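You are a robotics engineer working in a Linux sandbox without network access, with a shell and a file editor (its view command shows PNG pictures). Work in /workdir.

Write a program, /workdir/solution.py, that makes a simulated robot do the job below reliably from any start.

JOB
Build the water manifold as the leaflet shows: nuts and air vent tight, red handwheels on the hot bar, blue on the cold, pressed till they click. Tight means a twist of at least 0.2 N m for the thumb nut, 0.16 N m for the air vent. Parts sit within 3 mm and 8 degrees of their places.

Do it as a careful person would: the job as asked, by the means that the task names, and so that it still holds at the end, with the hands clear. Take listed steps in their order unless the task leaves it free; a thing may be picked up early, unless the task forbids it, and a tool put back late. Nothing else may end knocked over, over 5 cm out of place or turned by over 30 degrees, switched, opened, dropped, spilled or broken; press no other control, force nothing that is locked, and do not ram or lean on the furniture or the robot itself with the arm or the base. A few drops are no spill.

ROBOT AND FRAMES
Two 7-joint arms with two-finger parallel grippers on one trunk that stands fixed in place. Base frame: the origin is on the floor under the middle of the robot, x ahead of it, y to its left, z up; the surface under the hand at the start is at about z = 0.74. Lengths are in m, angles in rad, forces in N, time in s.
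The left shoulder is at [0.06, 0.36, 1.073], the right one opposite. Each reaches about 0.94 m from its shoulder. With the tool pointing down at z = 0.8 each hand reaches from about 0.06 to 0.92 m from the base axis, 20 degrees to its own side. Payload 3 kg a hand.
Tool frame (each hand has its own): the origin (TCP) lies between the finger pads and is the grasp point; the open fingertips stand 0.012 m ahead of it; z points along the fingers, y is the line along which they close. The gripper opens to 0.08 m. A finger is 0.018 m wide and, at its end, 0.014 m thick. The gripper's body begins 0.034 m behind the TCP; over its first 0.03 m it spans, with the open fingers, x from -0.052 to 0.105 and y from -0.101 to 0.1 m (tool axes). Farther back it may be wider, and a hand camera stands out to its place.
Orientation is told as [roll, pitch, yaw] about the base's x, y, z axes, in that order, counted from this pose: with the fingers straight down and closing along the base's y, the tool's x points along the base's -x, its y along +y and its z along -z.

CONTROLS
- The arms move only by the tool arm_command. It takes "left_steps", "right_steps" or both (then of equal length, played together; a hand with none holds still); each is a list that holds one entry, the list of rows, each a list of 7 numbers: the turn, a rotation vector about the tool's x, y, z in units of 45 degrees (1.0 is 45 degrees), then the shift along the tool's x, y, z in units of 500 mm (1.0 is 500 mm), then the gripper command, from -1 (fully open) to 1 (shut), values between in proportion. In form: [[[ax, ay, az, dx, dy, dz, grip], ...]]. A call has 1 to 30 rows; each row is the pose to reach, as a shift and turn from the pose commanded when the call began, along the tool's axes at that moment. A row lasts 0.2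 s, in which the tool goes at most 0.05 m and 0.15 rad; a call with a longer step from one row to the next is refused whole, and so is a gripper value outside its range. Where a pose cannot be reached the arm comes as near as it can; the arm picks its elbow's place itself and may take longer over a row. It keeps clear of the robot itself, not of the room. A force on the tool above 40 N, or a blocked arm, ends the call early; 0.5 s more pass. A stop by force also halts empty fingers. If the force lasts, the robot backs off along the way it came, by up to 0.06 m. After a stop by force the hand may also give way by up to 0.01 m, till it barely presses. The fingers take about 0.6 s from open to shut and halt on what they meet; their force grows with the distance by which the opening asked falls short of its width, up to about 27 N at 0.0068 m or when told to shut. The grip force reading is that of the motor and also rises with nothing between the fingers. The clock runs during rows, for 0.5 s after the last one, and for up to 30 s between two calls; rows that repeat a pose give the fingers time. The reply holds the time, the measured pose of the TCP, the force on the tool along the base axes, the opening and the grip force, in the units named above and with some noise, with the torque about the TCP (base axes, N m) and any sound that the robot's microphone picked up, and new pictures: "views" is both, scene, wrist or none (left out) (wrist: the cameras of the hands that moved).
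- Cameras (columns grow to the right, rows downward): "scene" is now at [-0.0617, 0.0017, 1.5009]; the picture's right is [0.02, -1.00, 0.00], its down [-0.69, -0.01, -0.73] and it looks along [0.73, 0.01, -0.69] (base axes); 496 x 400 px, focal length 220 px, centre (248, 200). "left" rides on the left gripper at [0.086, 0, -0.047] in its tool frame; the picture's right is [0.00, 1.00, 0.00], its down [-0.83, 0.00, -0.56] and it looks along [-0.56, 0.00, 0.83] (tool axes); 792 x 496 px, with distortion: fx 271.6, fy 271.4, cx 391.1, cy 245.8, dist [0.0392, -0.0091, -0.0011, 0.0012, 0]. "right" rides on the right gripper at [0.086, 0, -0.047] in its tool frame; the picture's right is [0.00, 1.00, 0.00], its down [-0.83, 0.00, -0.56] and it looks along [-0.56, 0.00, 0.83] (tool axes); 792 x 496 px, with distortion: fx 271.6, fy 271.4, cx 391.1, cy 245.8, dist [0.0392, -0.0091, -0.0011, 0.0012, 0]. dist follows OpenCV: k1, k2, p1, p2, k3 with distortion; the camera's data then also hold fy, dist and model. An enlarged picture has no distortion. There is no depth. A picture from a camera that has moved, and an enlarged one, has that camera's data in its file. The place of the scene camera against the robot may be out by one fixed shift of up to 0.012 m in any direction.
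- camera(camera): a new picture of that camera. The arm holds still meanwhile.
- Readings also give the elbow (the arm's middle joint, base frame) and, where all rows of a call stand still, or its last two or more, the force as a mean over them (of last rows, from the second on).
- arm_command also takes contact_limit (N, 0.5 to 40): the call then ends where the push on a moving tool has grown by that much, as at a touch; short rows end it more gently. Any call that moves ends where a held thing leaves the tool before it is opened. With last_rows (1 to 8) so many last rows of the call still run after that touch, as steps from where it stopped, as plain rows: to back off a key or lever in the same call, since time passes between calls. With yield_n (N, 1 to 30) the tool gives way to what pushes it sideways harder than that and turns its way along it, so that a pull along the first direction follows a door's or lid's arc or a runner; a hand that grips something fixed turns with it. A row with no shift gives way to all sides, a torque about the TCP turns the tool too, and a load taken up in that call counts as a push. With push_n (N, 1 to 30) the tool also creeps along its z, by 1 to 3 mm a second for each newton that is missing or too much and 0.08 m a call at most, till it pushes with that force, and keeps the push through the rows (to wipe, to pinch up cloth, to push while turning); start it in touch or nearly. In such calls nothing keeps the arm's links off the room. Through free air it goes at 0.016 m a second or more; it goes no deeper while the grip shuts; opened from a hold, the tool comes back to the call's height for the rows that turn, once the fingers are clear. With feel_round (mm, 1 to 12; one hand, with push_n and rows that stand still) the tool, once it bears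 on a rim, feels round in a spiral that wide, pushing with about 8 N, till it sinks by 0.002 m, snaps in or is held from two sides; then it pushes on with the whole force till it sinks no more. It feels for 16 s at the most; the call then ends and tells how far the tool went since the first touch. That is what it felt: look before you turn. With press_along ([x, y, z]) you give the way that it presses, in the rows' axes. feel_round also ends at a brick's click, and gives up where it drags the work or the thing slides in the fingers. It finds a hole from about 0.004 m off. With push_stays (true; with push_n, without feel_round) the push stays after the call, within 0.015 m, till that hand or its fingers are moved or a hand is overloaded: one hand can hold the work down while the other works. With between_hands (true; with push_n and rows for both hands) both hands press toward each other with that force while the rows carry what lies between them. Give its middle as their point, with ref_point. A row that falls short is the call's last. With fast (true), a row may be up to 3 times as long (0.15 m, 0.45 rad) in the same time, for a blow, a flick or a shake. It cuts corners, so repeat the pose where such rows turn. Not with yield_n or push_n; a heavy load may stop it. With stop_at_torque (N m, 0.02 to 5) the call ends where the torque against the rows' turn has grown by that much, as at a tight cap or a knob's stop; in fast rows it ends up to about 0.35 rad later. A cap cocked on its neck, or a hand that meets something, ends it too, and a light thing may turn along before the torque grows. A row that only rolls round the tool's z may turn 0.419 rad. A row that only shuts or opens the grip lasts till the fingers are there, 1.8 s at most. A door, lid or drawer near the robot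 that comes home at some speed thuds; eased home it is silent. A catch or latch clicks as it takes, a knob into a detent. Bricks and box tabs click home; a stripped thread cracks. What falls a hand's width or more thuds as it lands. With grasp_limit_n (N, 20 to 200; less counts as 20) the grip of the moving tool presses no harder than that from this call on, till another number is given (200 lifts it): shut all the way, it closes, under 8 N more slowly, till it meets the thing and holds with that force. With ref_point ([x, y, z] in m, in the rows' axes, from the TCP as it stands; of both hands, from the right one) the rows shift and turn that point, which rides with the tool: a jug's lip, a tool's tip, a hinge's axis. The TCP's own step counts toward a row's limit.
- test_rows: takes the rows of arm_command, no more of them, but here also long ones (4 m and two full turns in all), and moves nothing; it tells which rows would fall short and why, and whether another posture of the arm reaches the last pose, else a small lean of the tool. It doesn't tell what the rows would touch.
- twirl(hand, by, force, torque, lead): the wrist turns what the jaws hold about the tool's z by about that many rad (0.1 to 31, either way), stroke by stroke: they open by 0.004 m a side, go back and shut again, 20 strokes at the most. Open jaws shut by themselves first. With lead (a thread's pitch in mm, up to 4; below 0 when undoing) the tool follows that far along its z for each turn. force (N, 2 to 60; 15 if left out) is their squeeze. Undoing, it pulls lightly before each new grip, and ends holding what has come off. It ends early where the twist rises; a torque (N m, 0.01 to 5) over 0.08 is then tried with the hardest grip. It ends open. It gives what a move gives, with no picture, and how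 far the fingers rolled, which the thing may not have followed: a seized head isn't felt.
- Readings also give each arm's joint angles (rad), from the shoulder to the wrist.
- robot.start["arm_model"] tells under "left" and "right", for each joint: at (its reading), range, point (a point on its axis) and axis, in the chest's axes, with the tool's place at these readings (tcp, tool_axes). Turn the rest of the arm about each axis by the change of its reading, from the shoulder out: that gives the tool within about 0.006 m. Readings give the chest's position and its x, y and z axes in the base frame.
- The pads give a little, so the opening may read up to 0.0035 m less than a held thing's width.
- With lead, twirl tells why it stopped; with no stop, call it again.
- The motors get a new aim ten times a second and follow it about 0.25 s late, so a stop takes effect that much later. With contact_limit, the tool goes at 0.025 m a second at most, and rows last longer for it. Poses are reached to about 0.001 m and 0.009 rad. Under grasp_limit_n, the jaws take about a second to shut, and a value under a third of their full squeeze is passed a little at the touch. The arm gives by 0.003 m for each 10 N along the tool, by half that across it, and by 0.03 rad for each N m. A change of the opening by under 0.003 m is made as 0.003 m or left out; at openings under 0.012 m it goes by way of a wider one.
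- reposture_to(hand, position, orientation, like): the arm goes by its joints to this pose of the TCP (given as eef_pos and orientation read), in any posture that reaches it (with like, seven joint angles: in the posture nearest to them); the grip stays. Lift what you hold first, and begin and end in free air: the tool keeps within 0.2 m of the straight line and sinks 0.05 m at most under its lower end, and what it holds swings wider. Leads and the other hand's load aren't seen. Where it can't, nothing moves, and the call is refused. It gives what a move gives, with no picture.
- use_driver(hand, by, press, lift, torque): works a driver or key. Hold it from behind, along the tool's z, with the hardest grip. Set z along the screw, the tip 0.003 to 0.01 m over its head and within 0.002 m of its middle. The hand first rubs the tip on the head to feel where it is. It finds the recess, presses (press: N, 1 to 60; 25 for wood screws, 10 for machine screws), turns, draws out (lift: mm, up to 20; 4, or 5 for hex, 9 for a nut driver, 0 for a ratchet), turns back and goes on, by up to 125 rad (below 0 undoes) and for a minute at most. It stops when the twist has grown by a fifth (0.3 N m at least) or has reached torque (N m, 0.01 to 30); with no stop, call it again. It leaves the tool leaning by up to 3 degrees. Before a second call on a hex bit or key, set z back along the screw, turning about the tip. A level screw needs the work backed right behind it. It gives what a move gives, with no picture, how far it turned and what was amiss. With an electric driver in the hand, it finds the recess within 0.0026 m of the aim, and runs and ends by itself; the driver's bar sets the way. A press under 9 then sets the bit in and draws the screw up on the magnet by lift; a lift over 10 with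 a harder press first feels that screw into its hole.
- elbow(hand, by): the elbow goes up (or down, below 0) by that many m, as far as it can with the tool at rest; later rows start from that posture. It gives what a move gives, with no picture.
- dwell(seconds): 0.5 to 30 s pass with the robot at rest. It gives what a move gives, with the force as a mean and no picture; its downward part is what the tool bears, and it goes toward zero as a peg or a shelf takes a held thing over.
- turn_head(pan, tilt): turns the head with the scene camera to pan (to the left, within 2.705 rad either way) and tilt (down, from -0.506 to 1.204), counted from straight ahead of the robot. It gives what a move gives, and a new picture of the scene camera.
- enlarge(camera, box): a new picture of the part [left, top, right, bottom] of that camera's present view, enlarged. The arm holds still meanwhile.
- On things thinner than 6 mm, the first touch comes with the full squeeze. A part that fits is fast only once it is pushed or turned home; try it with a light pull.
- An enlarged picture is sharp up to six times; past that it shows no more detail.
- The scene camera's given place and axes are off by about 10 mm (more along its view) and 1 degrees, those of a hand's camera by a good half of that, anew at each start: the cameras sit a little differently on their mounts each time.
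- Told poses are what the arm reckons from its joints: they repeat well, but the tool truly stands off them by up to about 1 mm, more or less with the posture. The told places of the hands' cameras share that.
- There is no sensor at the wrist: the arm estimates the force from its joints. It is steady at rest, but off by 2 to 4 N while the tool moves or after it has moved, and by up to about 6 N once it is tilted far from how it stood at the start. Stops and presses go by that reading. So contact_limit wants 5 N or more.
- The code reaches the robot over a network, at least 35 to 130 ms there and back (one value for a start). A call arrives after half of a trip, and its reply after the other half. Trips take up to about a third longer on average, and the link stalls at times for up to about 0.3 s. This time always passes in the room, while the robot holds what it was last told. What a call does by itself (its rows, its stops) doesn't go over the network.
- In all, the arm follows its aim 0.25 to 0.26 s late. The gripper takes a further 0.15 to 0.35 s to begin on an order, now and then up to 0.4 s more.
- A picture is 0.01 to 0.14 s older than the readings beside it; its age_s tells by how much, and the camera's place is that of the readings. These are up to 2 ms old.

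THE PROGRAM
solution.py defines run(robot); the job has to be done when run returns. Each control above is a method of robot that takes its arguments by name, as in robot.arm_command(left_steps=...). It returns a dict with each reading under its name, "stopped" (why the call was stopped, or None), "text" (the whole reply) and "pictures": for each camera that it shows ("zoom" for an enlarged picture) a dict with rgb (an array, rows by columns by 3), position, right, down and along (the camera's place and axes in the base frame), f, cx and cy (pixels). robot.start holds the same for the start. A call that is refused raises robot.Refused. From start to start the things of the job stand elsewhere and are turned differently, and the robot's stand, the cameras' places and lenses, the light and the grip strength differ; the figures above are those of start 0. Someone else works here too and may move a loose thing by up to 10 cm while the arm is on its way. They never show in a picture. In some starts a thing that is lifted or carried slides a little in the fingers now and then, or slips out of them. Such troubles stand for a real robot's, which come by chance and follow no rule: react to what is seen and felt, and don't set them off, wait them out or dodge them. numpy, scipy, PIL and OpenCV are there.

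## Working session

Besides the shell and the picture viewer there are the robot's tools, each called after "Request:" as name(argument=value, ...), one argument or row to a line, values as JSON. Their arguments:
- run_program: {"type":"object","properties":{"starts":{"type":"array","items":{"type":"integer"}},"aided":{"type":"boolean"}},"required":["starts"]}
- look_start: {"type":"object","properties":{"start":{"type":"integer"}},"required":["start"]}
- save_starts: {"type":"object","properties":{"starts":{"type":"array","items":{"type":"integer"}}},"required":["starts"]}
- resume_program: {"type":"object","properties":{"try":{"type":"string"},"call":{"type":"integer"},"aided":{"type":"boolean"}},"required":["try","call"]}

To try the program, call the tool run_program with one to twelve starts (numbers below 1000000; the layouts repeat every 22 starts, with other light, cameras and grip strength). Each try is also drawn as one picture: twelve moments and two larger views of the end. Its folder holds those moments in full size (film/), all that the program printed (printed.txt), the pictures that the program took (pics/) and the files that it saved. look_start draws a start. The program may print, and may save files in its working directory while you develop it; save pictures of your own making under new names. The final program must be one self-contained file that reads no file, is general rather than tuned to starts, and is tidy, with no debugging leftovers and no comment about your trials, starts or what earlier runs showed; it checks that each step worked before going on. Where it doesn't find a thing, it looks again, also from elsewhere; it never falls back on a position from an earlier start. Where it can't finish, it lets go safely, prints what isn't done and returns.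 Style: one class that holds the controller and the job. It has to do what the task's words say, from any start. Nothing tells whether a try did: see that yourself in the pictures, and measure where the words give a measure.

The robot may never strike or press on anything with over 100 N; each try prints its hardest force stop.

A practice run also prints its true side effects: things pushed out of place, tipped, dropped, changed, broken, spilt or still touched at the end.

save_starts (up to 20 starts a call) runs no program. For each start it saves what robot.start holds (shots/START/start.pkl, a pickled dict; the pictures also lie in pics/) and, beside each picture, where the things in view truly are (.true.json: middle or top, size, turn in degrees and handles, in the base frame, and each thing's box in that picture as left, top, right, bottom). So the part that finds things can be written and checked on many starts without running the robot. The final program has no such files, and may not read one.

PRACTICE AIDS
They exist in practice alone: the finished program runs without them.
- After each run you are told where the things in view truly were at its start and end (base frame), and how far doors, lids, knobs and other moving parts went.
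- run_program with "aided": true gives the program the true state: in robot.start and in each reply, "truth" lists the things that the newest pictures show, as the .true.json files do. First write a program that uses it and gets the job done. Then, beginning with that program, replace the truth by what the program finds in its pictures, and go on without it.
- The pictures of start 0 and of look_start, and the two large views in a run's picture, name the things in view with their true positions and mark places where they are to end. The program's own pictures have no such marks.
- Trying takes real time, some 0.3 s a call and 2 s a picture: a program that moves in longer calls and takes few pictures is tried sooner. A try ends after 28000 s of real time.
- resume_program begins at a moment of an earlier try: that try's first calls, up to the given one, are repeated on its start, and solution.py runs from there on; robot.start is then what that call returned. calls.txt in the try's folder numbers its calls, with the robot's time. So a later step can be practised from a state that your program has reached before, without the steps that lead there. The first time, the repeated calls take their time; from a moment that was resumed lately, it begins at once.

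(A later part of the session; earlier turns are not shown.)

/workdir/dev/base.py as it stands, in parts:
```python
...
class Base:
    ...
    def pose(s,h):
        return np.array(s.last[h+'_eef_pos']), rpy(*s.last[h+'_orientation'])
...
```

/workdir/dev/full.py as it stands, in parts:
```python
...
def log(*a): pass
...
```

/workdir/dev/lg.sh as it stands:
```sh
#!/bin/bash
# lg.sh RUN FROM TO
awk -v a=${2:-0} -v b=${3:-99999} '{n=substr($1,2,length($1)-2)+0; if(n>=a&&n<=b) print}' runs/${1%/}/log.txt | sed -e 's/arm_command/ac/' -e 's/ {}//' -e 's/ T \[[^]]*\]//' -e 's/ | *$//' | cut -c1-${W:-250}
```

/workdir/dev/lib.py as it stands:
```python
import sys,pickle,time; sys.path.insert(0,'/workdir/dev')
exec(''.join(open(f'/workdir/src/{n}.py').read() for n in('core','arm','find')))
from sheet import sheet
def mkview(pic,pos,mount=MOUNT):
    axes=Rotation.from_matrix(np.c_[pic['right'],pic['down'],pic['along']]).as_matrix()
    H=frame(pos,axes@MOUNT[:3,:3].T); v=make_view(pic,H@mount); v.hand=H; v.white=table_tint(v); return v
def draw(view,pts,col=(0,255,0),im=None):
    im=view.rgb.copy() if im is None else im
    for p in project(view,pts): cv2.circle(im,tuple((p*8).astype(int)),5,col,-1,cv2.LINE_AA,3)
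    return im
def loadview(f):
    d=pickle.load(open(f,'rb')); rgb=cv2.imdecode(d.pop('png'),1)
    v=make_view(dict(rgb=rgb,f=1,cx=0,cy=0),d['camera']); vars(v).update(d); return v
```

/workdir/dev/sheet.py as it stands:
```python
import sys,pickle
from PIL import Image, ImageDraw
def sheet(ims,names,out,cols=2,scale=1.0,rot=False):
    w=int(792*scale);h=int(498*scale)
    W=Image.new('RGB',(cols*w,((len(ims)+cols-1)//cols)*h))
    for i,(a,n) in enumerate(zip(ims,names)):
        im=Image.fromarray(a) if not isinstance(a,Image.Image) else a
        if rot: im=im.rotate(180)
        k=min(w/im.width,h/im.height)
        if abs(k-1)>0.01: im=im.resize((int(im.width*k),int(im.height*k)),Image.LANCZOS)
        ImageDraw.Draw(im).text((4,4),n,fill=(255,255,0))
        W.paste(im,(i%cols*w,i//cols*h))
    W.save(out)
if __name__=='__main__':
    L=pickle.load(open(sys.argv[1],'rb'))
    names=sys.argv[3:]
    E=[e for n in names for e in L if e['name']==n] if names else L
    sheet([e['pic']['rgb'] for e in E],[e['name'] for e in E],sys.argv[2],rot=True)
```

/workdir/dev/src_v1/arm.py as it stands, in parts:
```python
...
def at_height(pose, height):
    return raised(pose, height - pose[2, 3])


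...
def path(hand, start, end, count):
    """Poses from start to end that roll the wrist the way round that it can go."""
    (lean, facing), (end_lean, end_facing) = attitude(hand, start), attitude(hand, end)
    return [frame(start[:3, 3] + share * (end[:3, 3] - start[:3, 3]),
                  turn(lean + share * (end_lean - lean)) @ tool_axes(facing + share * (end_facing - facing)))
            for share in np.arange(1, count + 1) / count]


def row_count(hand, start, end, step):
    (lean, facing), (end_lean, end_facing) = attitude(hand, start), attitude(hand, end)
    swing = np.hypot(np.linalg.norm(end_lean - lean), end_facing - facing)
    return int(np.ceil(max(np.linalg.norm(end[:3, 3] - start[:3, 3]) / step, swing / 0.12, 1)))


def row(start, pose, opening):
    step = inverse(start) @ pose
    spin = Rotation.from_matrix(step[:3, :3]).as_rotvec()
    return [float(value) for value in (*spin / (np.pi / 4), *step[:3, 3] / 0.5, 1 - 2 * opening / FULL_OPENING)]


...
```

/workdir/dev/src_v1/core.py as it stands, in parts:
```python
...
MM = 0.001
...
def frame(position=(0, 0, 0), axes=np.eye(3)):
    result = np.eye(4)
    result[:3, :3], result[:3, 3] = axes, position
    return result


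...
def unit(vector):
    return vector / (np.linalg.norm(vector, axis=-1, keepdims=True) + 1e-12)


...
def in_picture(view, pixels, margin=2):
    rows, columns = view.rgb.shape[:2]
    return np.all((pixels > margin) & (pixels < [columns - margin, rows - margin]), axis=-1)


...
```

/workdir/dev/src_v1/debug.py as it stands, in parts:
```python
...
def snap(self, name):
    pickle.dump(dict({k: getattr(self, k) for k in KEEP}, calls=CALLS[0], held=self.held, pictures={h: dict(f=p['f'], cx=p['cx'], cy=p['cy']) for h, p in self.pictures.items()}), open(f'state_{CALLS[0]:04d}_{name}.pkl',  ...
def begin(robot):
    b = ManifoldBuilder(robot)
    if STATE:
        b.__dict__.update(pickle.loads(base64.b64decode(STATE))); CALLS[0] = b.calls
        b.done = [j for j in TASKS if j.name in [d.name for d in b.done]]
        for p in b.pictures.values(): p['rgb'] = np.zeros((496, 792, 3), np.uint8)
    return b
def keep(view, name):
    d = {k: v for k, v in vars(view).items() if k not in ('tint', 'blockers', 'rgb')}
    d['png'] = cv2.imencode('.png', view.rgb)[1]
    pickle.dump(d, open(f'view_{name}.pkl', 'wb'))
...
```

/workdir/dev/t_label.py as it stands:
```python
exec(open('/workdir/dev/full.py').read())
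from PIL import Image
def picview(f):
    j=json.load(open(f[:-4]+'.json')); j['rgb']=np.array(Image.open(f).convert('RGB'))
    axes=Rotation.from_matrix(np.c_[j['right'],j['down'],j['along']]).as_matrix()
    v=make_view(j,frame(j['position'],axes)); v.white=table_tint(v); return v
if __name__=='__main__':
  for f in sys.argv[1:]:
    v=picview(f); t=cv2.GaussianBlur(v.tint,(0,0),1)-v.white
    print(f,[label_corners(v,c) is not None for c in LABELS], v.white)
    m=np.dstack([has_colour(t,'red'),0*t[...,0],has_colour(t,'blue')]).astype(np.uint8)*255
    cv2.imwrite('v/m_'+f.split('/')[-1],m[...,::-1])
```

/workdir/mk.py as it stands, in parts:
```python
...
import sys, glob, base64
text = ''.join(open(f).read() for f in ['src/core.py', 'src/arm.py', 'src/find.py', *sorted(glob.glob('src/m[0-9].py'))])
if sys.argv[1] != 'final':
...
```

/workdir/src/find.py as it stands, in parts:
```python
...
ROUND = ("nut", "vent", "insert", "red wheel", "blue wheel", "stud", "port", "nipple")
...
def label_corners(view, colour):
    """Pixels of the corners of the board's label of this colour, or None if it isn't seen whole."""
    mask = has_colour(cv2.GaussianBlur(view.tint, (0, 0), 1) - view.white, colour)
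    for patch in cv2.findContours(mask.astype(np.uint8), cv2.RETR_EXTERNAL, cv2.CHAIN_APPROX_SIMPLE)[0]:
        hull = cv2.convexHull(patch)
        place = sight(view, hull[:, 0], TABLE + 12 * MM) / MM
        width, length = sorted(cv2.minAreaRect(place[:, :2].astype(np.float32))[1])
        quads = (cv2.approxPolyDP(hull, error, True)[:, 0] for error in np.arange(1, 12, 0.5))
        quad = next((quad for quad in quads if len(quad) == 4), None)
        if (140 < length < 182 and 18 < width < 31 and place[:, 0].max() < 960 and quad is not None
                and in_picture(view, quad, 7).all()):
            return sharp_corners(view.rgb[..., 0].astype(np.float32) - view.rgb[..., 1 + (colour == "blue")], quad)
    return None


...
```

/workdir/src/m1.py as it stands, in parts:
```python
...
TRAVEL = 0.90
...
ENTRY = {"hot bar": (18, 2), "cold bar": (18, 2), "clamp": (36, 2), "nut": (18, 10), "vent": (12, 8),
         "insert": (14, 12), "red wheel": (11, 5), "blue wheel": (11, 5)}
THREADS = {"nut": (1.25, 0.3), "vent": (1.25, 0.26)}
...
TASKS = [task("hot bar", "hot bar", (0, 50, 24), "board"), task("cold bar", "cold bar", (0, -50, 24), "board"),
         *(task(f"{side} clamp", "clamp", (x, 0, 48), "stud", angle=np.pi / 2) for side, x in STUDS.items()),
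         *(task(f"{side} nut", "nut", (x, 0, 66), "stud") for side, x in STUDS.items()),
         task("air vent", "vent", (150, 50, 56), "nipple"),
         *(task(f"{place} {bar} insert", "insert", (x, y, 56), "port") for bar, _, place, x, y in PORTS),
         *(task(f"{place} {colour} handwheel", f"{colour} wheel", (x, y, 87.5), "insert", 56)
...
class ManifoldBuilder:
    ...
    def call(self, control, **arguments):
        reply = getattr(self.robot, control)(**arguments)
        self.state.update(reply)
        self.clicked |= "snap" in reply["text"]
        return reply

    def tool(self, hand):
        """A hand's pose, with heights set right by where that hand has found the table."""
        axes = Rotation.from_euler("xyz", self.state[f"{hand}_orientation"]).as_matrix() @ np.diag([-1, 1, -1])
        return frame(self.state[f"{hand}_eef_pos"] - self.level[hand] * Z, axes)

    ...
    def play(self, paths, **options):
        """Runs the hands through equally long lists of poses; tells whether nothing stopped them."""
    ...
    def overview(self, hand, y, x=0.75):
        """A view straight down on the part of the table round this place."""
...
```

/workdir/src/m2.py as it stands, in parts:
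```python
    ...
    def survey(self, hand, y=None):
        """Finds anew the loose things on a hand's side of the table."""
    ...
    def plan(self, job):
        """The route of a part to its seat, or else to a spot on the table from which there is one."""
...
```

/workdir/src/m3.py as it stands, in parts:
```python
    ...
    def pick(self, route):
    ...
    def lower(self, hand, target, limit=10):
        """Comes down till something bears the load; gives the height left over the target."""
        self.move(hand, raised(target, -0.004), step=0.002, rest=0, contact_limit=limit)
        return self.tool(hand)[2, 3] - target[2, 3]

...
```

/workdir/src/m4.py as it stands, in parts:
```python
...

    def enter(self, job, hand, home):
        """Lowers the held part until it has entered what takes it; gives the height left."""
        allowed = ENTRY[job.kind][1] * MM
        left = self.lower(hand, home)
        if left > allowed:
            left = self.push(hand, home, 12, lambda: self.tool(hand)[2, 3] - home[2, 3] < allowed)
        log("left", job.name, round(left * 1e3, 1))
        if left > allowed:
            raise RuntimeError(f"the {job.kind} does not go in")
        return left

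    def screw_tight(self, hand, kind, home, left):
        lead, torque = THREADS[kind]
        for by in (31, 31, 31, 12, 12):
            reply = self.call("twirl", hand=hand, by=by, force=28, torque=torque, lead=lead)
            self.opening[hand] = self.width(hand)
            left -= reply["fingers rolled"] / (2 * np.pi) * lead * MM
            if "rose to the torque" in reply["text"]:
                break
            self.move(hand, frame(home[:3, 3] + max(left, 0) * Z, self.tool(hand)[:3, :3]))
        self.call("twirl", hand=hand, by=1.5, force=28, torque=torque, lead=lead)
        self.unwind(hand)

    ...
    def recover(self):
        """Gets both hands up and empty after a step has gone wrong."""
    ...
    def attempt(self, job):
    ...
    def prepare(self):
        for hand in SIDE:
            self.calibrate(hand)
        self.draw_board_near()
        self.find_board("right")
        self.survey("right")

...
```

```bash
cd /workdir; for s in 0 1 4 6 7 8 9 10 11 12; do echo "$s ins: $(grep "pressed.*insert" runs/021_start$s/log.txt | awk '{print $NF}' | tr '\n' ' ') | first: $(grep "] left .* insert" runs/021_start$s/log.txt | awk '{print $NF}' | tr '\n' ' ') | whl: $(grep "] left .*handwheel" runs/021_start$s/log.txt | awk '{print $NF}' | tr '\n' ' ') P: $(grep "pressed.*wheel" runs/021_start$s/log.txt | awk '{print $(NF-1) substr($NF,1,1)}' | tr '\n' ' ') snaps $(grep -c snap runs/021_start$s/log.txt) | $(grep "] left .*\(nut\|vent\|clamp\)" runs/021_start$s/log.txt | awk '{print $NF}' | tr '\n' ' ')"; done;  for s in 0 1 4 6 7 8 9 10 11 12; do echo "$s: $(grep "twirl" runs/021_start$s/log.txt | sed -e 's/.*fingers rolled: \([0-9.-]*\) strokes: \([0-9]*\)\(.*\)/\1(\2)\3/' -e 's/ stopped: the twist at the wrist rose to the torque asked for/T/' | cut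 -c1-60| tr '\n' ' ') g=$(grep -m1 'w 0.03[12][0-9]* g [12-9][0-9]' runs/021_start$s/log.txt | sed 's/.* g \([0-9.]*\).*/\1/')"; done; grep -h heard runs/021_*/log.txt | sed 's/.*heard: \([a-z]*\).*/\1/' | sort | uniq -c
```

```text
0 ins: 0.1 0.2 0.2 0.1 0.3 0.1  | first: 8.9 8.7 9.5 9.0 9.4 9.3  | whl: 1.0 2.2 0.8 0.8 0.9 0.8  P: -0.2T  snaps 6 | -0.1 0.1 7.5 7.0 5.7 
1 ins: 0.6 0.6 0.5 0.4 0.4 0.3  | first: 8.9 8.5 8.9 11.5 8.9 8.7  | whl: 3.1 0.7 0.6 4.4 0.9 0.7  P: 0.2T  snaps 6 | -0.1 0.0 7.7 7.7 5.7 
4 ins: 0.7 0.5 0.6 0.4 0.4 0.7  | first: 8.8 8.3 8.7 8.8 10.3 11.2  | whl: 0.7 3.3  P:  snaps 2 | 0.3 0.3 7.9 7.5 7.3 
6 ins: 0.1 0.1 0.4 0.0 0.3 0.1  | first: 9.1 10.0 8.7 9.0 11.0 9.0  | whl: 2.7 0.6 2.8 0.7 0.8 0.9  P:  snaps 6 | 0.1 -0.3 7.8 7.3 5.7 
7 ins: 0.3 0.2 0.3 0.3 0.3 0.4  | first: 8.5 11.8 7.0 8.6 8.9 8.8  | whl: 0.8 1.0 0.9 0.7 0.7 0.9  P:  snaps 6 | 0.0 0.2 7.3 7.4 5.7 
8 ins: 0.6 0.3 0.6 0.4 0.4  | first: 9.1 8.4 9.4 8.8 9.0  | whl:  P:  snaps 0 | -0.1 -0.3 7.8 7.8 5.7 
9 ins: -0.1 -0.0 -0.0 -0.2 -0.2 -0.2  | first: 7.9 5.3 8.7 8.2 10.9 11.4  | whl: 2.3 0.6 0.9 0.8 0.9 0.7  P:  snaps 6 | 0.8 0.2 7.7 7.3 5.4 
10 ins: 0.8 1.2 1.1 0.9 0.9 0.9  | first: 9.1 9.4 9.0 6.5 10.5 9.0  | whl: 0.8 3.1 1.7 0.7 0.8 1.1  P:  snaps 6 | -0.1 0.7 7.4 7.7 5.5 
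11 ins: -0.0 0.1 0.1 0.1 -0.3 -0.2  | first: 8.5 11.5 8.1 8.3 9.0 9.8  | whl: 4.9 0.5 0.9 0.9 1.4 0.6  P:  snaps 6 | 1.6 0.1 7.8 7.2 5.4 
12 ins: 0.7 0.6 0.6 0.5 0.5 0.7  | first: 9.2 11.8 9.3 11.9 9.4 9.4  | whl: 1.1 1.0 0.8 1.0 1.0 1.2  P:  snaps 6 | 0.2 0.3 7.6 7.7 5.2 
0: 16.581(6) 15.708(6) 5.445(4)T 0.017(2)T 20.595(7) 15.708(6) 1.518(3)T 0.0(2)T 18.413(8)T 0.035(2)T  g=27.5
1: 16.581(6) 15.708(6) 5.428(4)T 1.501(4) 20.595(7) 15.708(6) 1.937(3)T 0.035(2)T 18.413(8)T 0.017(2)T  g=23.7
4: 16.581(6) 15.708(6) 7.679(8)T 1.501(2) 20.595(7) 15.708(6) 1.518(3)T 0.035(2)T 18.413(8)T 0.0(2)T  g=25.6
6: 16.581(6) 15.708(6) 5.445(4)T 1.03(4)T 20.595(7) 15.708(6) 1.518(3)T 0.017(2)T 18.413(8)T 0.035(2)T  g=28.2
7: 16.581(6) 15.708(6) 5.445(4)T 0.017(2)T 20.595(7) 15.708(6) 1.518(3)T 0.017(2)T 18.518(8)T 0.035(2)T  g=44.0
8: 16.581(6) 15.708(6) 5.445(4)T 1.501(2) 20.595(7) 15.708(6) 1.518(3)T 0.017(2)T 18.413(8)T 0.017(2)T  g=23.3
9: 16.755(6) 15.533(6) 5.428(4)T 1.501(2) 20.595(7) 15.708(6) 2.915(5)T 1.501(2) 18.413(8)T 0.017(2)T  g=26.8
10: 16.755(6) 15.708(6) 5.445(4)T 0.017(2)T 20.595(7) 15.708(6) 1.518(3)T 1.047(3)T 18.396(8)T 0.035(2)T  g=23.6
11: 16.581(6) 15.708(6) 8.447(8) 5.603(9) 0.017(2)T 1.501(4) 20.595(7) 15.708(6) 1.937(3)T 1.501(4) 18.413(8)T 0.0(2)T  g=39.5
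12: 16.581(6) 15.708(6) 5.445(4)T 1.501(2) 20.595(7) 15.708(6) 1.518(3)T 0.035(2)T 18.413(8)T 0.017(2)T  g=31.1
     50 snap
      5 thud
```

```bash
cd /workdir; cat > dev/ed.py <<'E'
def sub(f,a,b):
    s=open(f).read(); assert s.count(a)==1,(f,s.count(a),a); open(f,'w').write(s.replace(a,b))
def between(f,a,b,new):
    s=open(f).read(); assert s.count(a)==1,(f,s.count(a),a); i=s.index(a); j=s.index(b,i+len(a)) if b else len(s); open(f,'w').write(s[:i]+new+s[j:])
E
python3 - <<'E'
exec(open('/workdir/dev/ed.py').read())
sub('src/find.py','''    for patch in cv2.findContours(mask.astype(np.uint8), cv2.RETR_EXTERNAL, cv2.CHAIN_APPROX_SIMPLE)[0]:
        hull = cv2.convexHull(patch)
''','''    patches = cv2.findContours(mask.astype(np.uint8), cv2.RETR_EXTERNAL, cv2.CHAIN_APPROX_SIMPLE)[0]
    patches = sorted(patches, key=cv2.contourArea, reverse=True)[:12]
    for halves in itertools.combinations_with_replacement(patches, 2):  # the lettering may cut a label in two
        hull = cv2.convexHull(np.vstack(halves))
''')
sub('src/find.py','''        if (140 < length < 182 and 18 < width < 31 and place[:, 0].max() < 960 and quad is not None
                and in_picture(view, quad, 7).all()):
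''','''        if (140 < length < 182 and 16 < width < 31 and place[:, 0].max() < 960 and quad is not None
                and in_picture(view, quad, 7).all() and min(map(cv2.contourArea, halves)) > 0.2 * cv2.contourArea(hull)):
''')
between('src/m4.py','    def enter(self','    def screw_tight','''    def jiggle(self, hand, sway):
        """Rubs the held part round on what it rests on, so that it can slip in."""
        here = self.tool(hand)
        ways = np.array([unit(here[:3, 0] * [1, 1, 0]), here[:3, 1] * (1 if self.held[hand].kind in ROUND else 0.4)])
        shifts = [sway * min(k / 3, 1, (24 - k) / 3) * np.array([np.cos(0.6 * k), np.sin(0.6 * k)]) @ ways
                  for k in range(1, 25)]
        self.play({hand: [frame(shift - 3 * MM * Z) @ here for shift in shifts]})

    def enter(self, job, hand, home):
        """Lowers the held part until it has entered what takes it; gives the height left."""
        for sway in (0, 1.5 * MM, 2.5 * MM):
            if sway:
                self.jiggle(hand, sway)
            left = self.lower(hand, frame(np.r_[self.tool(hand)[:2, 3], home[2, 3]], home[:3, :3]) if sway else home)
            log("left", job.name, round(left * 1e3, 1), sway)
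            if left < ENTRY[job.kind][1] * MM:
                return left
        raise RuntimeError(f"the {job.kind} does not go in")

''')
sub('src/m1.py','"insert": (14, 12)','"insert": (14, 12.5)')
sub('src/m1.py','"red wheel": (11, 5), "blue wheel": (11, 5)','"red wheel": (11, 6), "blue wheel": (11, 6)')
E
python3 dev/t_label.py runs/021_start3/pics/0{03_left,29_right,31_right,33_right}.png; rm v/m_0*
cat > dev/d_drop.py <<'E'
def run(robot):
    b = begin(robot)
    rng = np.random.default_rng(int(robot.start['left_eef_pos'][0]*1e5))
    try:
        b.prepare()
        for job in TASKS[:4]:
            b.attempt(job)
        drops = []
        for job in [TASKS[i] for i in (5, 6, 7, 9, 10, 12, 13, 15, 16, 18)]:
            try:
                b.survey('left' if job.kind == 'insert' else 'right')
                b.loose = [t for t in b.loose if t.kind != 'insert' or t.pose[2, 3] > 0.741]
                route, spot = b.plan(job)
                b.pick(route)
            except RuntimeError as e:
                log('skip', job.name, e); b.recover(); continue
            hand = route.hand
            here, there = b.tool(hand), at_height(route.end, TRAVEL)
            poses = path(hand, here, there, row_count(hand, here, there, 0.04))
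            k = int(rng.integers(0, len(poses) + 1))
            rows = [row(here, p, 0.0 if i < k - 2 else 0.06) for i, p in enumerate(poses + poses[-1:] * 3)]
            b.call('arm_command', **{hand + '_steps': [rows[:30]]}); b.opening[hand] = 0.08; b.held[hand] = None
            log('DROP', job.name, k, len(poses))
            y = (poses[min(k, len(poses) - 1)][1, 3])
            view = b.overview(hand, float(np.clip(y, -0.28, 0.37))); keep(view, f'drop{CALLS[0]:04d}')
            log('TRUTH', [(t['name'], t['centre'], t['yaw'], t['tilt']) for t in b.state.get('truth', [])])
        for hand, y in (('left', 0.37), ('left', 0.06), ('right', -0.28)):
            view = b.overview(hand, y); keep(view, f'end{CALLS[0]:04d}')
            log('TRUTH', [(t['name'], t['centre'], t['yaw'], t['tilt']) for t in b.state.get('truth', [])])
        snap(b, 'end')
    except Exception:
        snap(b, 'crash'); print(traceback.format_exc()[-400:])
E
python3 mk.py dev dev/d_drop.py
```

```text
runs/021_start3/pics/003_left.png [True, True] [4.9081 0.0097 0.0255]
runs/021_start3/pics/029_right.png [True, True] [5.019  0.0546 0.0498]
runs/021_start3/pics/031_right.png [True, True] [5.1406 0.0536 0.0481]
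runs/021_start3/pics/033_right.png [True, True] [5.0297 0.0556 0.0513]
```

Request:
run_program(
  starts=[3,5,8,13,14],
  aided=true,
)

```text
start 3: the program ran to its end; ended at 506 s after 309 calls; force stops 0; side effects: none; picture: runs/022_start3/film.png
truly, at the start (base frame, m): manifold mounting board middle [0.799, 0.05, 0.782], turned -80.0 degrees; hot manifold bar middle [0.791, 0.282, 0.763], turned 3.0 degrees; valve insert middle [0.815, 0.489, 0.763], turned -105.0 degrees; valve insert middle [0.803, 0.441, 0.763], turned -105.0 degrees; valve insert middle [0.79, 0.392, 0.763], turned -105.0 degrees; cold manifold bar middle [0.742, -0.182, 0.763], turned -1.0 degrees; valve insert middle [0.863, 0.477, 0.763], turned -105.0 degrees; valve insert middle [0.851, 0.428, 0.763], turned -105.0 degrees; valve insert middle [0.838, 0.38, 0.763], turned -105.0 degrees; clamp bar middle [0.708, 0.408, 0.749], turned -2.0 degrees; clamp bar middle [0.62, 0.459, 0.749], turned -10.0 degrees; red handwheel middle [0.848, -0.256, 0.748], turned -56.0 degrees; red handwheel middle [0.764, -0.32, 0.748], turned -122.0 degrees; red handwheel middle [0.91, -0.31, 0.748], turned -62.0 degrees; blue handwheel middle [0.775, -0.255, 0.748], turned -79.0 degrees; blue handwheel middle [0.853, -0.337, 0.748], turned -81.0 degrees
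truly, at the end (base frame, m): manifold mounting board middle [0.705, 0.043, 0.782], turned -88.0 degrees; hot manifold bar middle [0.746, 0.043, 0.787], turned -89.0 degrees; valve insert middle [0.738, 0.223, 0.753], turned 155.0 degrees; valve insert middle [0.816, 0.155, 0.751], turned 78.0 degrees; valve insert middle [0.816, 0.123, 0.753], turned 168.0 degrees; cold manifold bar middle [0.646, 0.042, 0.787], turned -88.0 degrees; valve insert middle [0.863, 0.477, 0.763], turned -105.0 degrees; valve insert middle [0.851, 0.428, 0.763], turned -105.0 degrees; valve insert middle [0.704, 0.147, 0.764], turned 69.0 degrees; clamp bar middle [0.708, -0.045, 0.797], turned -88.0 degrees; clamp bar middle [0.702, 0.165, 0.797], turned -87.0 degrees; red handwheel middle [0.772, -0.045, 0.814], turned -39.0 degrees; red handwheel middle [0.754, 0.06, 0.818], turned -94.0 degrees; red handwheel middle [0.91, -0.31, 0.748], turned -62.0 degrees; blue handwheel middle [0.722, -0.068, 0.76], turned -109.0 degrees; blue handwheel middle [0.853, -0.337, 0.748], turned -81.0 degrees
hot bar: the hot bar has been moved

start 5: the program ran to its end; ended at 551 s after 326 calls; force stops 0; side effects: none; picture: runs/022_start5/film.png
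truly, at the start (base frame, m): manifold mounting board middle [0.72, 0.061, 0.782], turned -87.0 degrees; hot manifold bar middle [0.772, 0.297, 0.763], turned 2.0 degrees; valve insert middle [0.84, 0.5, 0.763], turned -117.0 degrees; valve insert middle [0.817, 0.455, 0.763], turned -117.0 degrees; valve insert middle [0.794, 0.411, 0.763], turned -117.0 degrees; cold manifold bar middle [0.73, -0.167, 0.763], turned -4.0 degrees; valve insert middle [0.884, 0.477, 0.763], turned -117.0 degrees; valve insert middle [0.861, 0.432, 0.763], turned -117.0 degrees; valve insert middle [0.838, 0.388, 0.763], turned -117.0 degrees; clamp bar middle [0.711, 0.422, 0.749], turned 4.0 degrees; clamp bar middle [0.65, 0.443, 0.749], turned -1.0 degrees; red handwheel middle [0.918, -0.276, 0.748], turned -62.0 degrees; red handwheel middle [0.718, -0.311, 0.748], turned -66.0 degrees; red handwheel middle [0.908, -0.343, 0.748], turned -109.0 degrees; blue handwheel middle [0.787, -0.24, 0.748], turned -91.0 degrees; blue handwheel middle [0.845, -0.312, 0.748], turned -83.0 degrees
truly, at the end (base frame, m): manifold mounting board middle [0.704, 0.059, 0.782], turned -89.0 degrees; hot manifold bar middle [0.745, 0.06, 0.787], turned -89.0 degrees; valve insert middle [0.754, 0.342, 0.753], turned -144.0 degrees; valve insert middle [0.794, 0.369, 0.752], turned 38.0 degrees; valve insert middle [0.791, 0.388, 0.777], turned -119.0 degrees; cold manifold bar middle [0.645, 0.059, 0.787], turned -89.0 degrees; valve insert middle [0.884, 0.477, 0.763], turned -117.0 degrees; valve insert middle [0.861, 0.432, 0.763], turned -117.0 degrees; valve insert middle [0.939, 0.277, 0.753], turned 24.0 degrees; clamp bar middle [0.705, -0.03, 0.797], turned -90.0 degrees; clamp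 bar middle [0.703, 0.181, 0.797], turned -90.0 degrees; red handwheel middle [0.918, -0.276, 0.748], turned -62.0 degrees; red handwheel middle [0.708, -0.126, 0.757], turned -5.0 degrees; red handwheel middle [0.908, -0.343, 0.748], turned -109.0 degrees; blue handwheel middle [0.787, -0.24, 0.748], turned -91.0 degrees; blue handwheel middle [0.845, -0.312, 0.748], turned -83.0 degrees
hot bar: the hot bar has been moved
hot bar: no hot bar is to be seen

start 8: the program ran to its end; ended at 218 s after 125 calls; force stops 0; side effects: none; picture: runs/022_start8/film.png
truly, at the start (base frame, m): manifold mounting board middle [0.77, 0.06, 0.782], turned -93.0 degrees; hot manifold bar middle [0.778, 0.302, 0.763], turned -1.0 degrees; valve insert middle [0.802, 0.486, 0.763], turned -78.0 degrees; valve insert middle [0.812, 0.438, 0.763], turned -78.0 degrees; valve insert middle [0.823, 0.389, 0.763], turned -78.0 degrees; cold manifold bar middle [0.811, -0.181, 0.763], turned -1.0 degrees; valve insert middle [0.851, 0.497, 0.763], turned -78.0 degrees; valve insert middle [0.861, 0.448, 0.763], turned -78.0 degrees; valve insert middle [0.872, 0.399, 0.763], turned -78.0 degrees; clamp bar middle [0.71, 0.431, 0.749], turned -4.0 degrees; clamp bar middle [0.607, 0.436, 0.749], turned -11.0 degrees; red handwheel middle [0.88, -0.247, 0.748], turned -64.0 degrees; red handwheel middle [0.758, -0.32, 0.748], turned -81.0 degrees; red handwheel middle [0.818, -0.412, 0.748], turned -98.0 degrees; blue handwheel middle [0.758, -0.249, 0.748], turned -68.0 degrees; blue handwheel middle [0.911, -0.338, 0.748], turned -103.0 degrees
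truly, at the end (base frame, m): manifold mounting board middle [0.705, 0.063, 0.782], turned -90.0 degrees; hot manifold bar middle [0.745, 0.063, 0.787], turned -90.0 degrees; valve insert middle [0.802, 0.486, 0.763], turned -78.0 degrees; valve insert middle [0.812, 0.438, 0.763], turned -78.0 degrees; valve insert middle [0.823, 0.389, 0.763], turned -78.0 degrees; cold manifold bar middle [0.811, -0.181, 0.763], turned -1.0 degrees; valve insert middle [0.851, 0.497, 0.763], turned -78.0 degrees; valve insert middle [0.861, 0.448, 0.763], turned -78.0 degrees; valve insert middle [0.872, 0.399, 0.763], turned -78.0 degrees; clamp bar middle [0.71, 0.431, 0.749], turned -4.0 degrees; clamp bar middle [0.607, 0.436, 0.749], turned -11.0 degrees; red handwheel middle [0.88, -0.247, 0.748], turned -64.0 degrees; red handwheel middle [0.758, -0.32, 0.748], turned -81.0 degrees; red handwheel middle [0.818, -0.412, 0.748], turned -98.0 degrees; blue handwheel middle [0.758, -0.249, 0.748], turned -68.0 degrees; blue handwheel middle [0.911, -0.338, 0.748], turned -103.0 degrees
hot bar: the left hand was stopped on its way (stopped in row 7 (left hand): the held thing left the tool; the commanded pose is now the measured one)
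hot bar: no hot bar is to be seen
hot bar: no hot bar is to be seen
hot bar: no hot bar is to be seen
hot bar: no hot bar is to be seen
Traceback (most recent call last):
  File "solution.py", line 1239, in run
    b.attempt(job)
    ~~~~~~~~~^^^^^
  File "solution.py", line 1163, in attempt
    raise RuntimeError(f"the {job.name} could not be fitted")
RuntimeError: the hot bar could not be fitted

start 13: the program ran to its end; ended at 472 s after 294 calls; force stops 0; side effects: none; picture: runs/022_start13/film.png
truly, at the start (base frame, m): manifold mounting board middle [0.718, 0.053, 0.782], turned -93.0 degrees; hot manifold bar middle [0.734, 0.283, 0.763], turned 3.0 degrees; valve insert middle [0.783, 0.478, 0.763], turned -79.0 degrees; valve insert middle [0.793, 0.429, 0.763], turned -79.0 degrees; valve insert middle [0.803, 0.38, 0.763], turned -79.0 degrees; cold manifold bar middle [0.758, -0.191, 0.763], turned -1.0 degrees; valve insert middle [0.832, 0.488, 0.763], turned -79.0 degrees; valve insert middle [0.842, 0.439, 0.763], turned -79.0 degrees; valve insert middle [0.852, 0.39, 0.763], turned -79.0 degrees; clamp bar middle [0.711, 0.41, 0.749], turned 6.0 degrees; clamp bar middle [0.624, 0.451, 0.749], turned 2.0 degrees; red handwheel middle [0.894, -0.261, 0.748], turned -111.0 degrees; red handwheel middle [0.831, -0.26, 0.748], turned -107.0 degrees; red handwheel middle [0.929, -0.382, 0.748], turned -58.0 degrees; blue handwheel middle [0.772, -0.259, 0.748], turned -67.0 degrees; blue handwheel middle [0.736, -0.325, 0.748], turned -99.0 degrees
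truly, at the end (base frame, m): manifold mounting board middle [0.704, 0.054, 0.782], turned -91.0 degrees; hot manifold bar middle [0.744, 0.053, 0.787], turned -91.0 degrees; valve insert middle [0.748, 0.296, 0.752], turned -125.0 degrees; valve insert middle [0.753, 0.046, 0.816], turned -131.0 degrees; valve insert middle [0.668, 0.147, 0.817], turned -93.0 degrees; cold manifold bar middle [0.644, 0.054, 0.787], turned -91.0 degrees; valve insert middle [0.717, 0.043, 0.763], turned -96.0 degrees; valve insert middle [0.842, 0.439, 0.763], turned -79.0 degrees; valve insert middle [0.852, 0.39, 0.763], turned -79.0 degrees; clamp bar middle [0.702, -0.034, 0.797], turned -91.0 degrees; clamp bar middle [0.704, 0.176, 0.797], turned -90.0 degrees; red handwheel middle [0.868, -0.192, 0.748], turned -108.0 degrees; red handwheel middle [0.761, 0.089, 0.813], turned 99.0 degrees; red handwheel middle [0.929, -0.382, 0.748], turned -58.0 degrees; blue handwheel middle [0.674, -0.035, 0.814], turned -48.0 degrees; blue handwheel middle [0.644, -0.149, 0.757], turned -7.0 degrees

start 14: the program ran to its end; ended at 221 s after 135 calls; force stops 0; side effects: none; picture: runs/022_start14/film.png
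truly, at the start (base frame, m): manifold mounting board middle [0.746, 0.057, 0.782], turned -80.0 degrees; hot manifold bar middle [0.739, 0.293, 0.763], turned -4.0 degrees; valve insert middle [0.783, 0.483, 0.763], turned -87.0 degrees; valve insert middle [0.785, 0.433, 0.763], turned -87.0 degrees; valve insert middle [0.787, 0.383, 0.763], turned -87.0 degrees; cold manifold bar middle [0.761, -0.175, 0.763], turned 2.0 degrees; valve insert middle [0.833, 0.485, 0.763], turned -87.0 degrees; valve insert middle [0.835, 0.435, 0.763], turned -87.0 degrees; valve insert middle [0.837, 0.385, 0.763], turned -87.0 degrees; clamp bar middle [0.714, 0.428, 0.749], turned 2.0 degrees; clamp bar middle [0.654, 0.419, 0.749], turned -6.0 degrees; red handwheel middle [0.838, -0.248, 0.748], turned -82.0 degrees; red handwheel middle [0.698, -0.361, 0.748], turned -67.0 degrees; red handwheel middle [0.912, -0.332, 0.748], turned -108.0 degrees; blue handwheel middle [0.757, -0.258, 0.748], turned -111.0 degrees; blue handwheel middle [0.802, -0.321, 0.748], turned -79.0 degrees
truly, at the end (base frame, m): manifold mounting board middle [0.703, 0.051, 0.782], turned -89.0 degrees; hot manifold bar middle [0.745, 0.052, 0.787], turned -89.0 degrees; valve insert middle [0.783, 0.483, 0.763], turned -87.0 degrees; valve insert middle [0.785, 0.433, 0.763], turned -87.0 degrees; valve insert middle [0.787, 0.383, 0.763], turned -87.0 degrees; cold manifold bar middle [0.728, -0.182, 0.759], turned 7.0 degrees; valve insert middle [0.833, 0.485, 0.763], turned -87.0 degrees; valve insert middle [0.835, 0.435, 0.763], turned -87.0 degrees; valve insert middle [0.837, 0.385, 0.763], turned -87.0 degrees; clamp bar middle [0.714, 0.428, 0.749], turned 2.0 degrees; clamp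 bar middle [0.654, 0.419, 0.749], turned -6.0 degrees; red handwheel middle [0.838, -0.248, 0.748], turned -82.0 degrees; red handwheel middle [0.698, -0.361, 0.748], turned -67.0 degrees; red handwheel middle [0.912, -0.332, 0.748], turned -108.0 degrees; blue handwheel middle [0.757, -0.258, 0.748], turned -111.0 degrees; blue handwheel middle [0.802, -0.321, 0.748], turned -79.0 degrees
cold bar: the right hand was stopped on its way (stopped in row 4 (right hand): the held thing left the tool; the commanded pose is now the measured one)
cold bar: no cold bar is to be seen
cold bar: no cold bar is to be seen
cold bar: no cold bar is to be seen
cold bar: no cold bar is to be seen
Traceback (most recent call last):
  File "solution.py", line 1239, in run
    b.attempt(job)
    ~~~~~~~~~^^^^^
  File "solution.py", line 1163, in attempt
    raise RuntimeError(f"the {job.name} could not be fitted")
RuntimeError: the cold bar could not be fitted
```

```bash
cd /workdir; t(){ echo "--- $1"; W=170 dev/lg.sh 022_start$1/ $2 $3 | grep -v "truth"; }; t 8 64 68; t 14 84 88; t 5 55 62; t 3 57 62; grep "spotted" runs/022_start5/log.txt | sed -n 3,4p | cut -c1-300; python3 - <<'E'
exec(open('/workdir/dev/lib.py').read())
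import glob
fs=[sorted(glob.glob('runs/022_start14/view_01*'))[0],sorted(glob.glob('runs/022_start5/view_00[67]*'))[0]]+[sorted(glob.glob(f'runs/022_start{s}/view_end*'))[k] for s,k in ((3,1),(13,1),(5,0),(5,2))]
sheet([loadview(f).rgb for f in fs],fs,'v/a.png',cols=2,scale=.9)
E
```

```text
--- 8
[64] ac left pos [0.7825 0.3111 0.7821] w 0.0319 g 23.0 F [0.8, 1.1, -6.2]
[65] ac left pos [0.783  0.3108 0.9005] w 0.0319 g 22.6 F [1.1, 2.0, -4.4]
[66] ac left pos [0.7548 0.0595 0.8268] w 0.0319 g 22.5 F [0.9, 1.6, -4.2]
[67]   settle board [0.705  0.0791 0.7397] d [ 0.91  0.1  -0.3 ] yaw -1.5676 sup 0.93
[68] ac left pos [0.7551 0.0584 0.8125] w 0.022 g 0.1 F [-0.3, 0.0, -0.1] | stopped in row 7 (left hand): the held thing left the tool; the commanded pose is now the meas
--- 14
[84] hold cold bar [ 0.04 -0.09 -0.41] -0.006 0.7
[85] ac right pos [ 0.7611 -0.1655  0.796 ] w 0.0318 g 38.9 F [-1.2, 0.1, -4.3]
[86] ac right pos [ 0.7604 -0.1653  0.8995] w 0.0318 g 38.9 F [-0.8, 0.0, -5.1]
[87] ac right pos [ 0.734  -0.113   0.9016] w 0.0 g 30.1 F [-0.5, 0.4, 0.6] | stopped in row 4 (right hand): the held thing left the tool; the commanded pose is now the m
[88] ac left pos [0.5615 0.5006 0.9995] w 0.0619 g 0.0 F [-0.7, -1.8, -1.9]
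--- 5
[55]   spotted [('hot bar', 0.754, 0.306), ('holder', 0.839, 0.445), ('clamp', 0.71, 0.422), ('clamp', 0.65, 0.442), ('insert', 0.838, 0.388), ('insert', 0.793, 0.411), (
[55] route hot bar left (20.5, 22, 54) [0.7542 0.3059 0.7398] (array([ 0., -0.,  0.]), np.float64(3.183409908638955)) (array([ 0., -0.,  0.]), np.float64(1.58192294896929
[56] ac left pos [0.7641 0.3068 0.9414] w 0.0796 g 0.0 F [-0.4, 0.1, 0.8]
[57] ac left pos [0.7729 0.2987 0.9297] w 0.0796 g 0.0 F [-1.0, -1.0, 1.7]
[58]   settle hot bar [0.7542 0.3064 0.7398] d [0.05 0.45 0.02] yaw 0.0401 sup 0.81
[59] ac left pos [0.7749 0.3072 0.7962] w 0.0536 g 0.0 F [-0.6, 0.0, 0.6]
[60]   settle hot bar [0.7557 0.3077 0.7399] d [1.41 1.36 0.1 ] yaw 0.0395 sup 0.12
[61] ac left pos [0.7749 0.3072 0.7962] w 0.0616 g 0.2 F [-0.1, -1.0, -1.0]
[62] ac left pos [0.7749 0.3071 0.8161] w 0.0616 g 0.0 F [0.8, -0.6, -1.5]
--- 3
[57] ac left pos [0.7914 0.2832 0.9294] w 0.0796 g 0.0 F [0.9, 1.3, 1.1]
[58]   settle hot bar [0.7736 0.2911 0.7398] d [-0.13  0.22 -0.05] yaw 0.0507 sup 0.82
[59] ac left pos [0.7946 0.2926 0.7965] w 0.0538 g 0.0 F [-0.1, 0.3, 1.0]
[60]   settle hot bar [0.7706 0.2867 0.7397] d [-3.03 -4.43 -0.11] yaw 0.0342 sup 0.18
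[61] ac left pos [0.7948 0.2922 0.7968] w 0.0616 g 0.0 F [0.9, 1.1, 0.5]
[62] ac left pos [0.7949 0.292  0.8165] w 0.0616 g 0.0 F [0.4, -0.5, 0.5]
[73]   spotted [('holder', 0.839, 0.445), ('clamp', 0.71, 0.422), ('clamp', 0.649, 0.442), ('nut', 0.749, 0.312), ('insert', 0.838, 0.388), ('insert', 0.793, 0.411), ('insert', 0.861, 0.433), ('insert', 0.816, 0.456), ('insert', 0.884, 0.477), ('insert', 0.839, 0.5)]
[85]   spotted [('hot bar', 0.685, 0.315), ('holder', 0.839, 0.445), ('clamp', 0.71, 0.422), ('clamp', 0.65, 0.442), ('insert', 0.838, 0.388), ('insert', 0.793, 0.411), ('insert', 0.861, 0.433), ('insert', 0.816, 0.456), ('insert', 0.884, 0.477), ('insert', 0.839, 0.5)]
```

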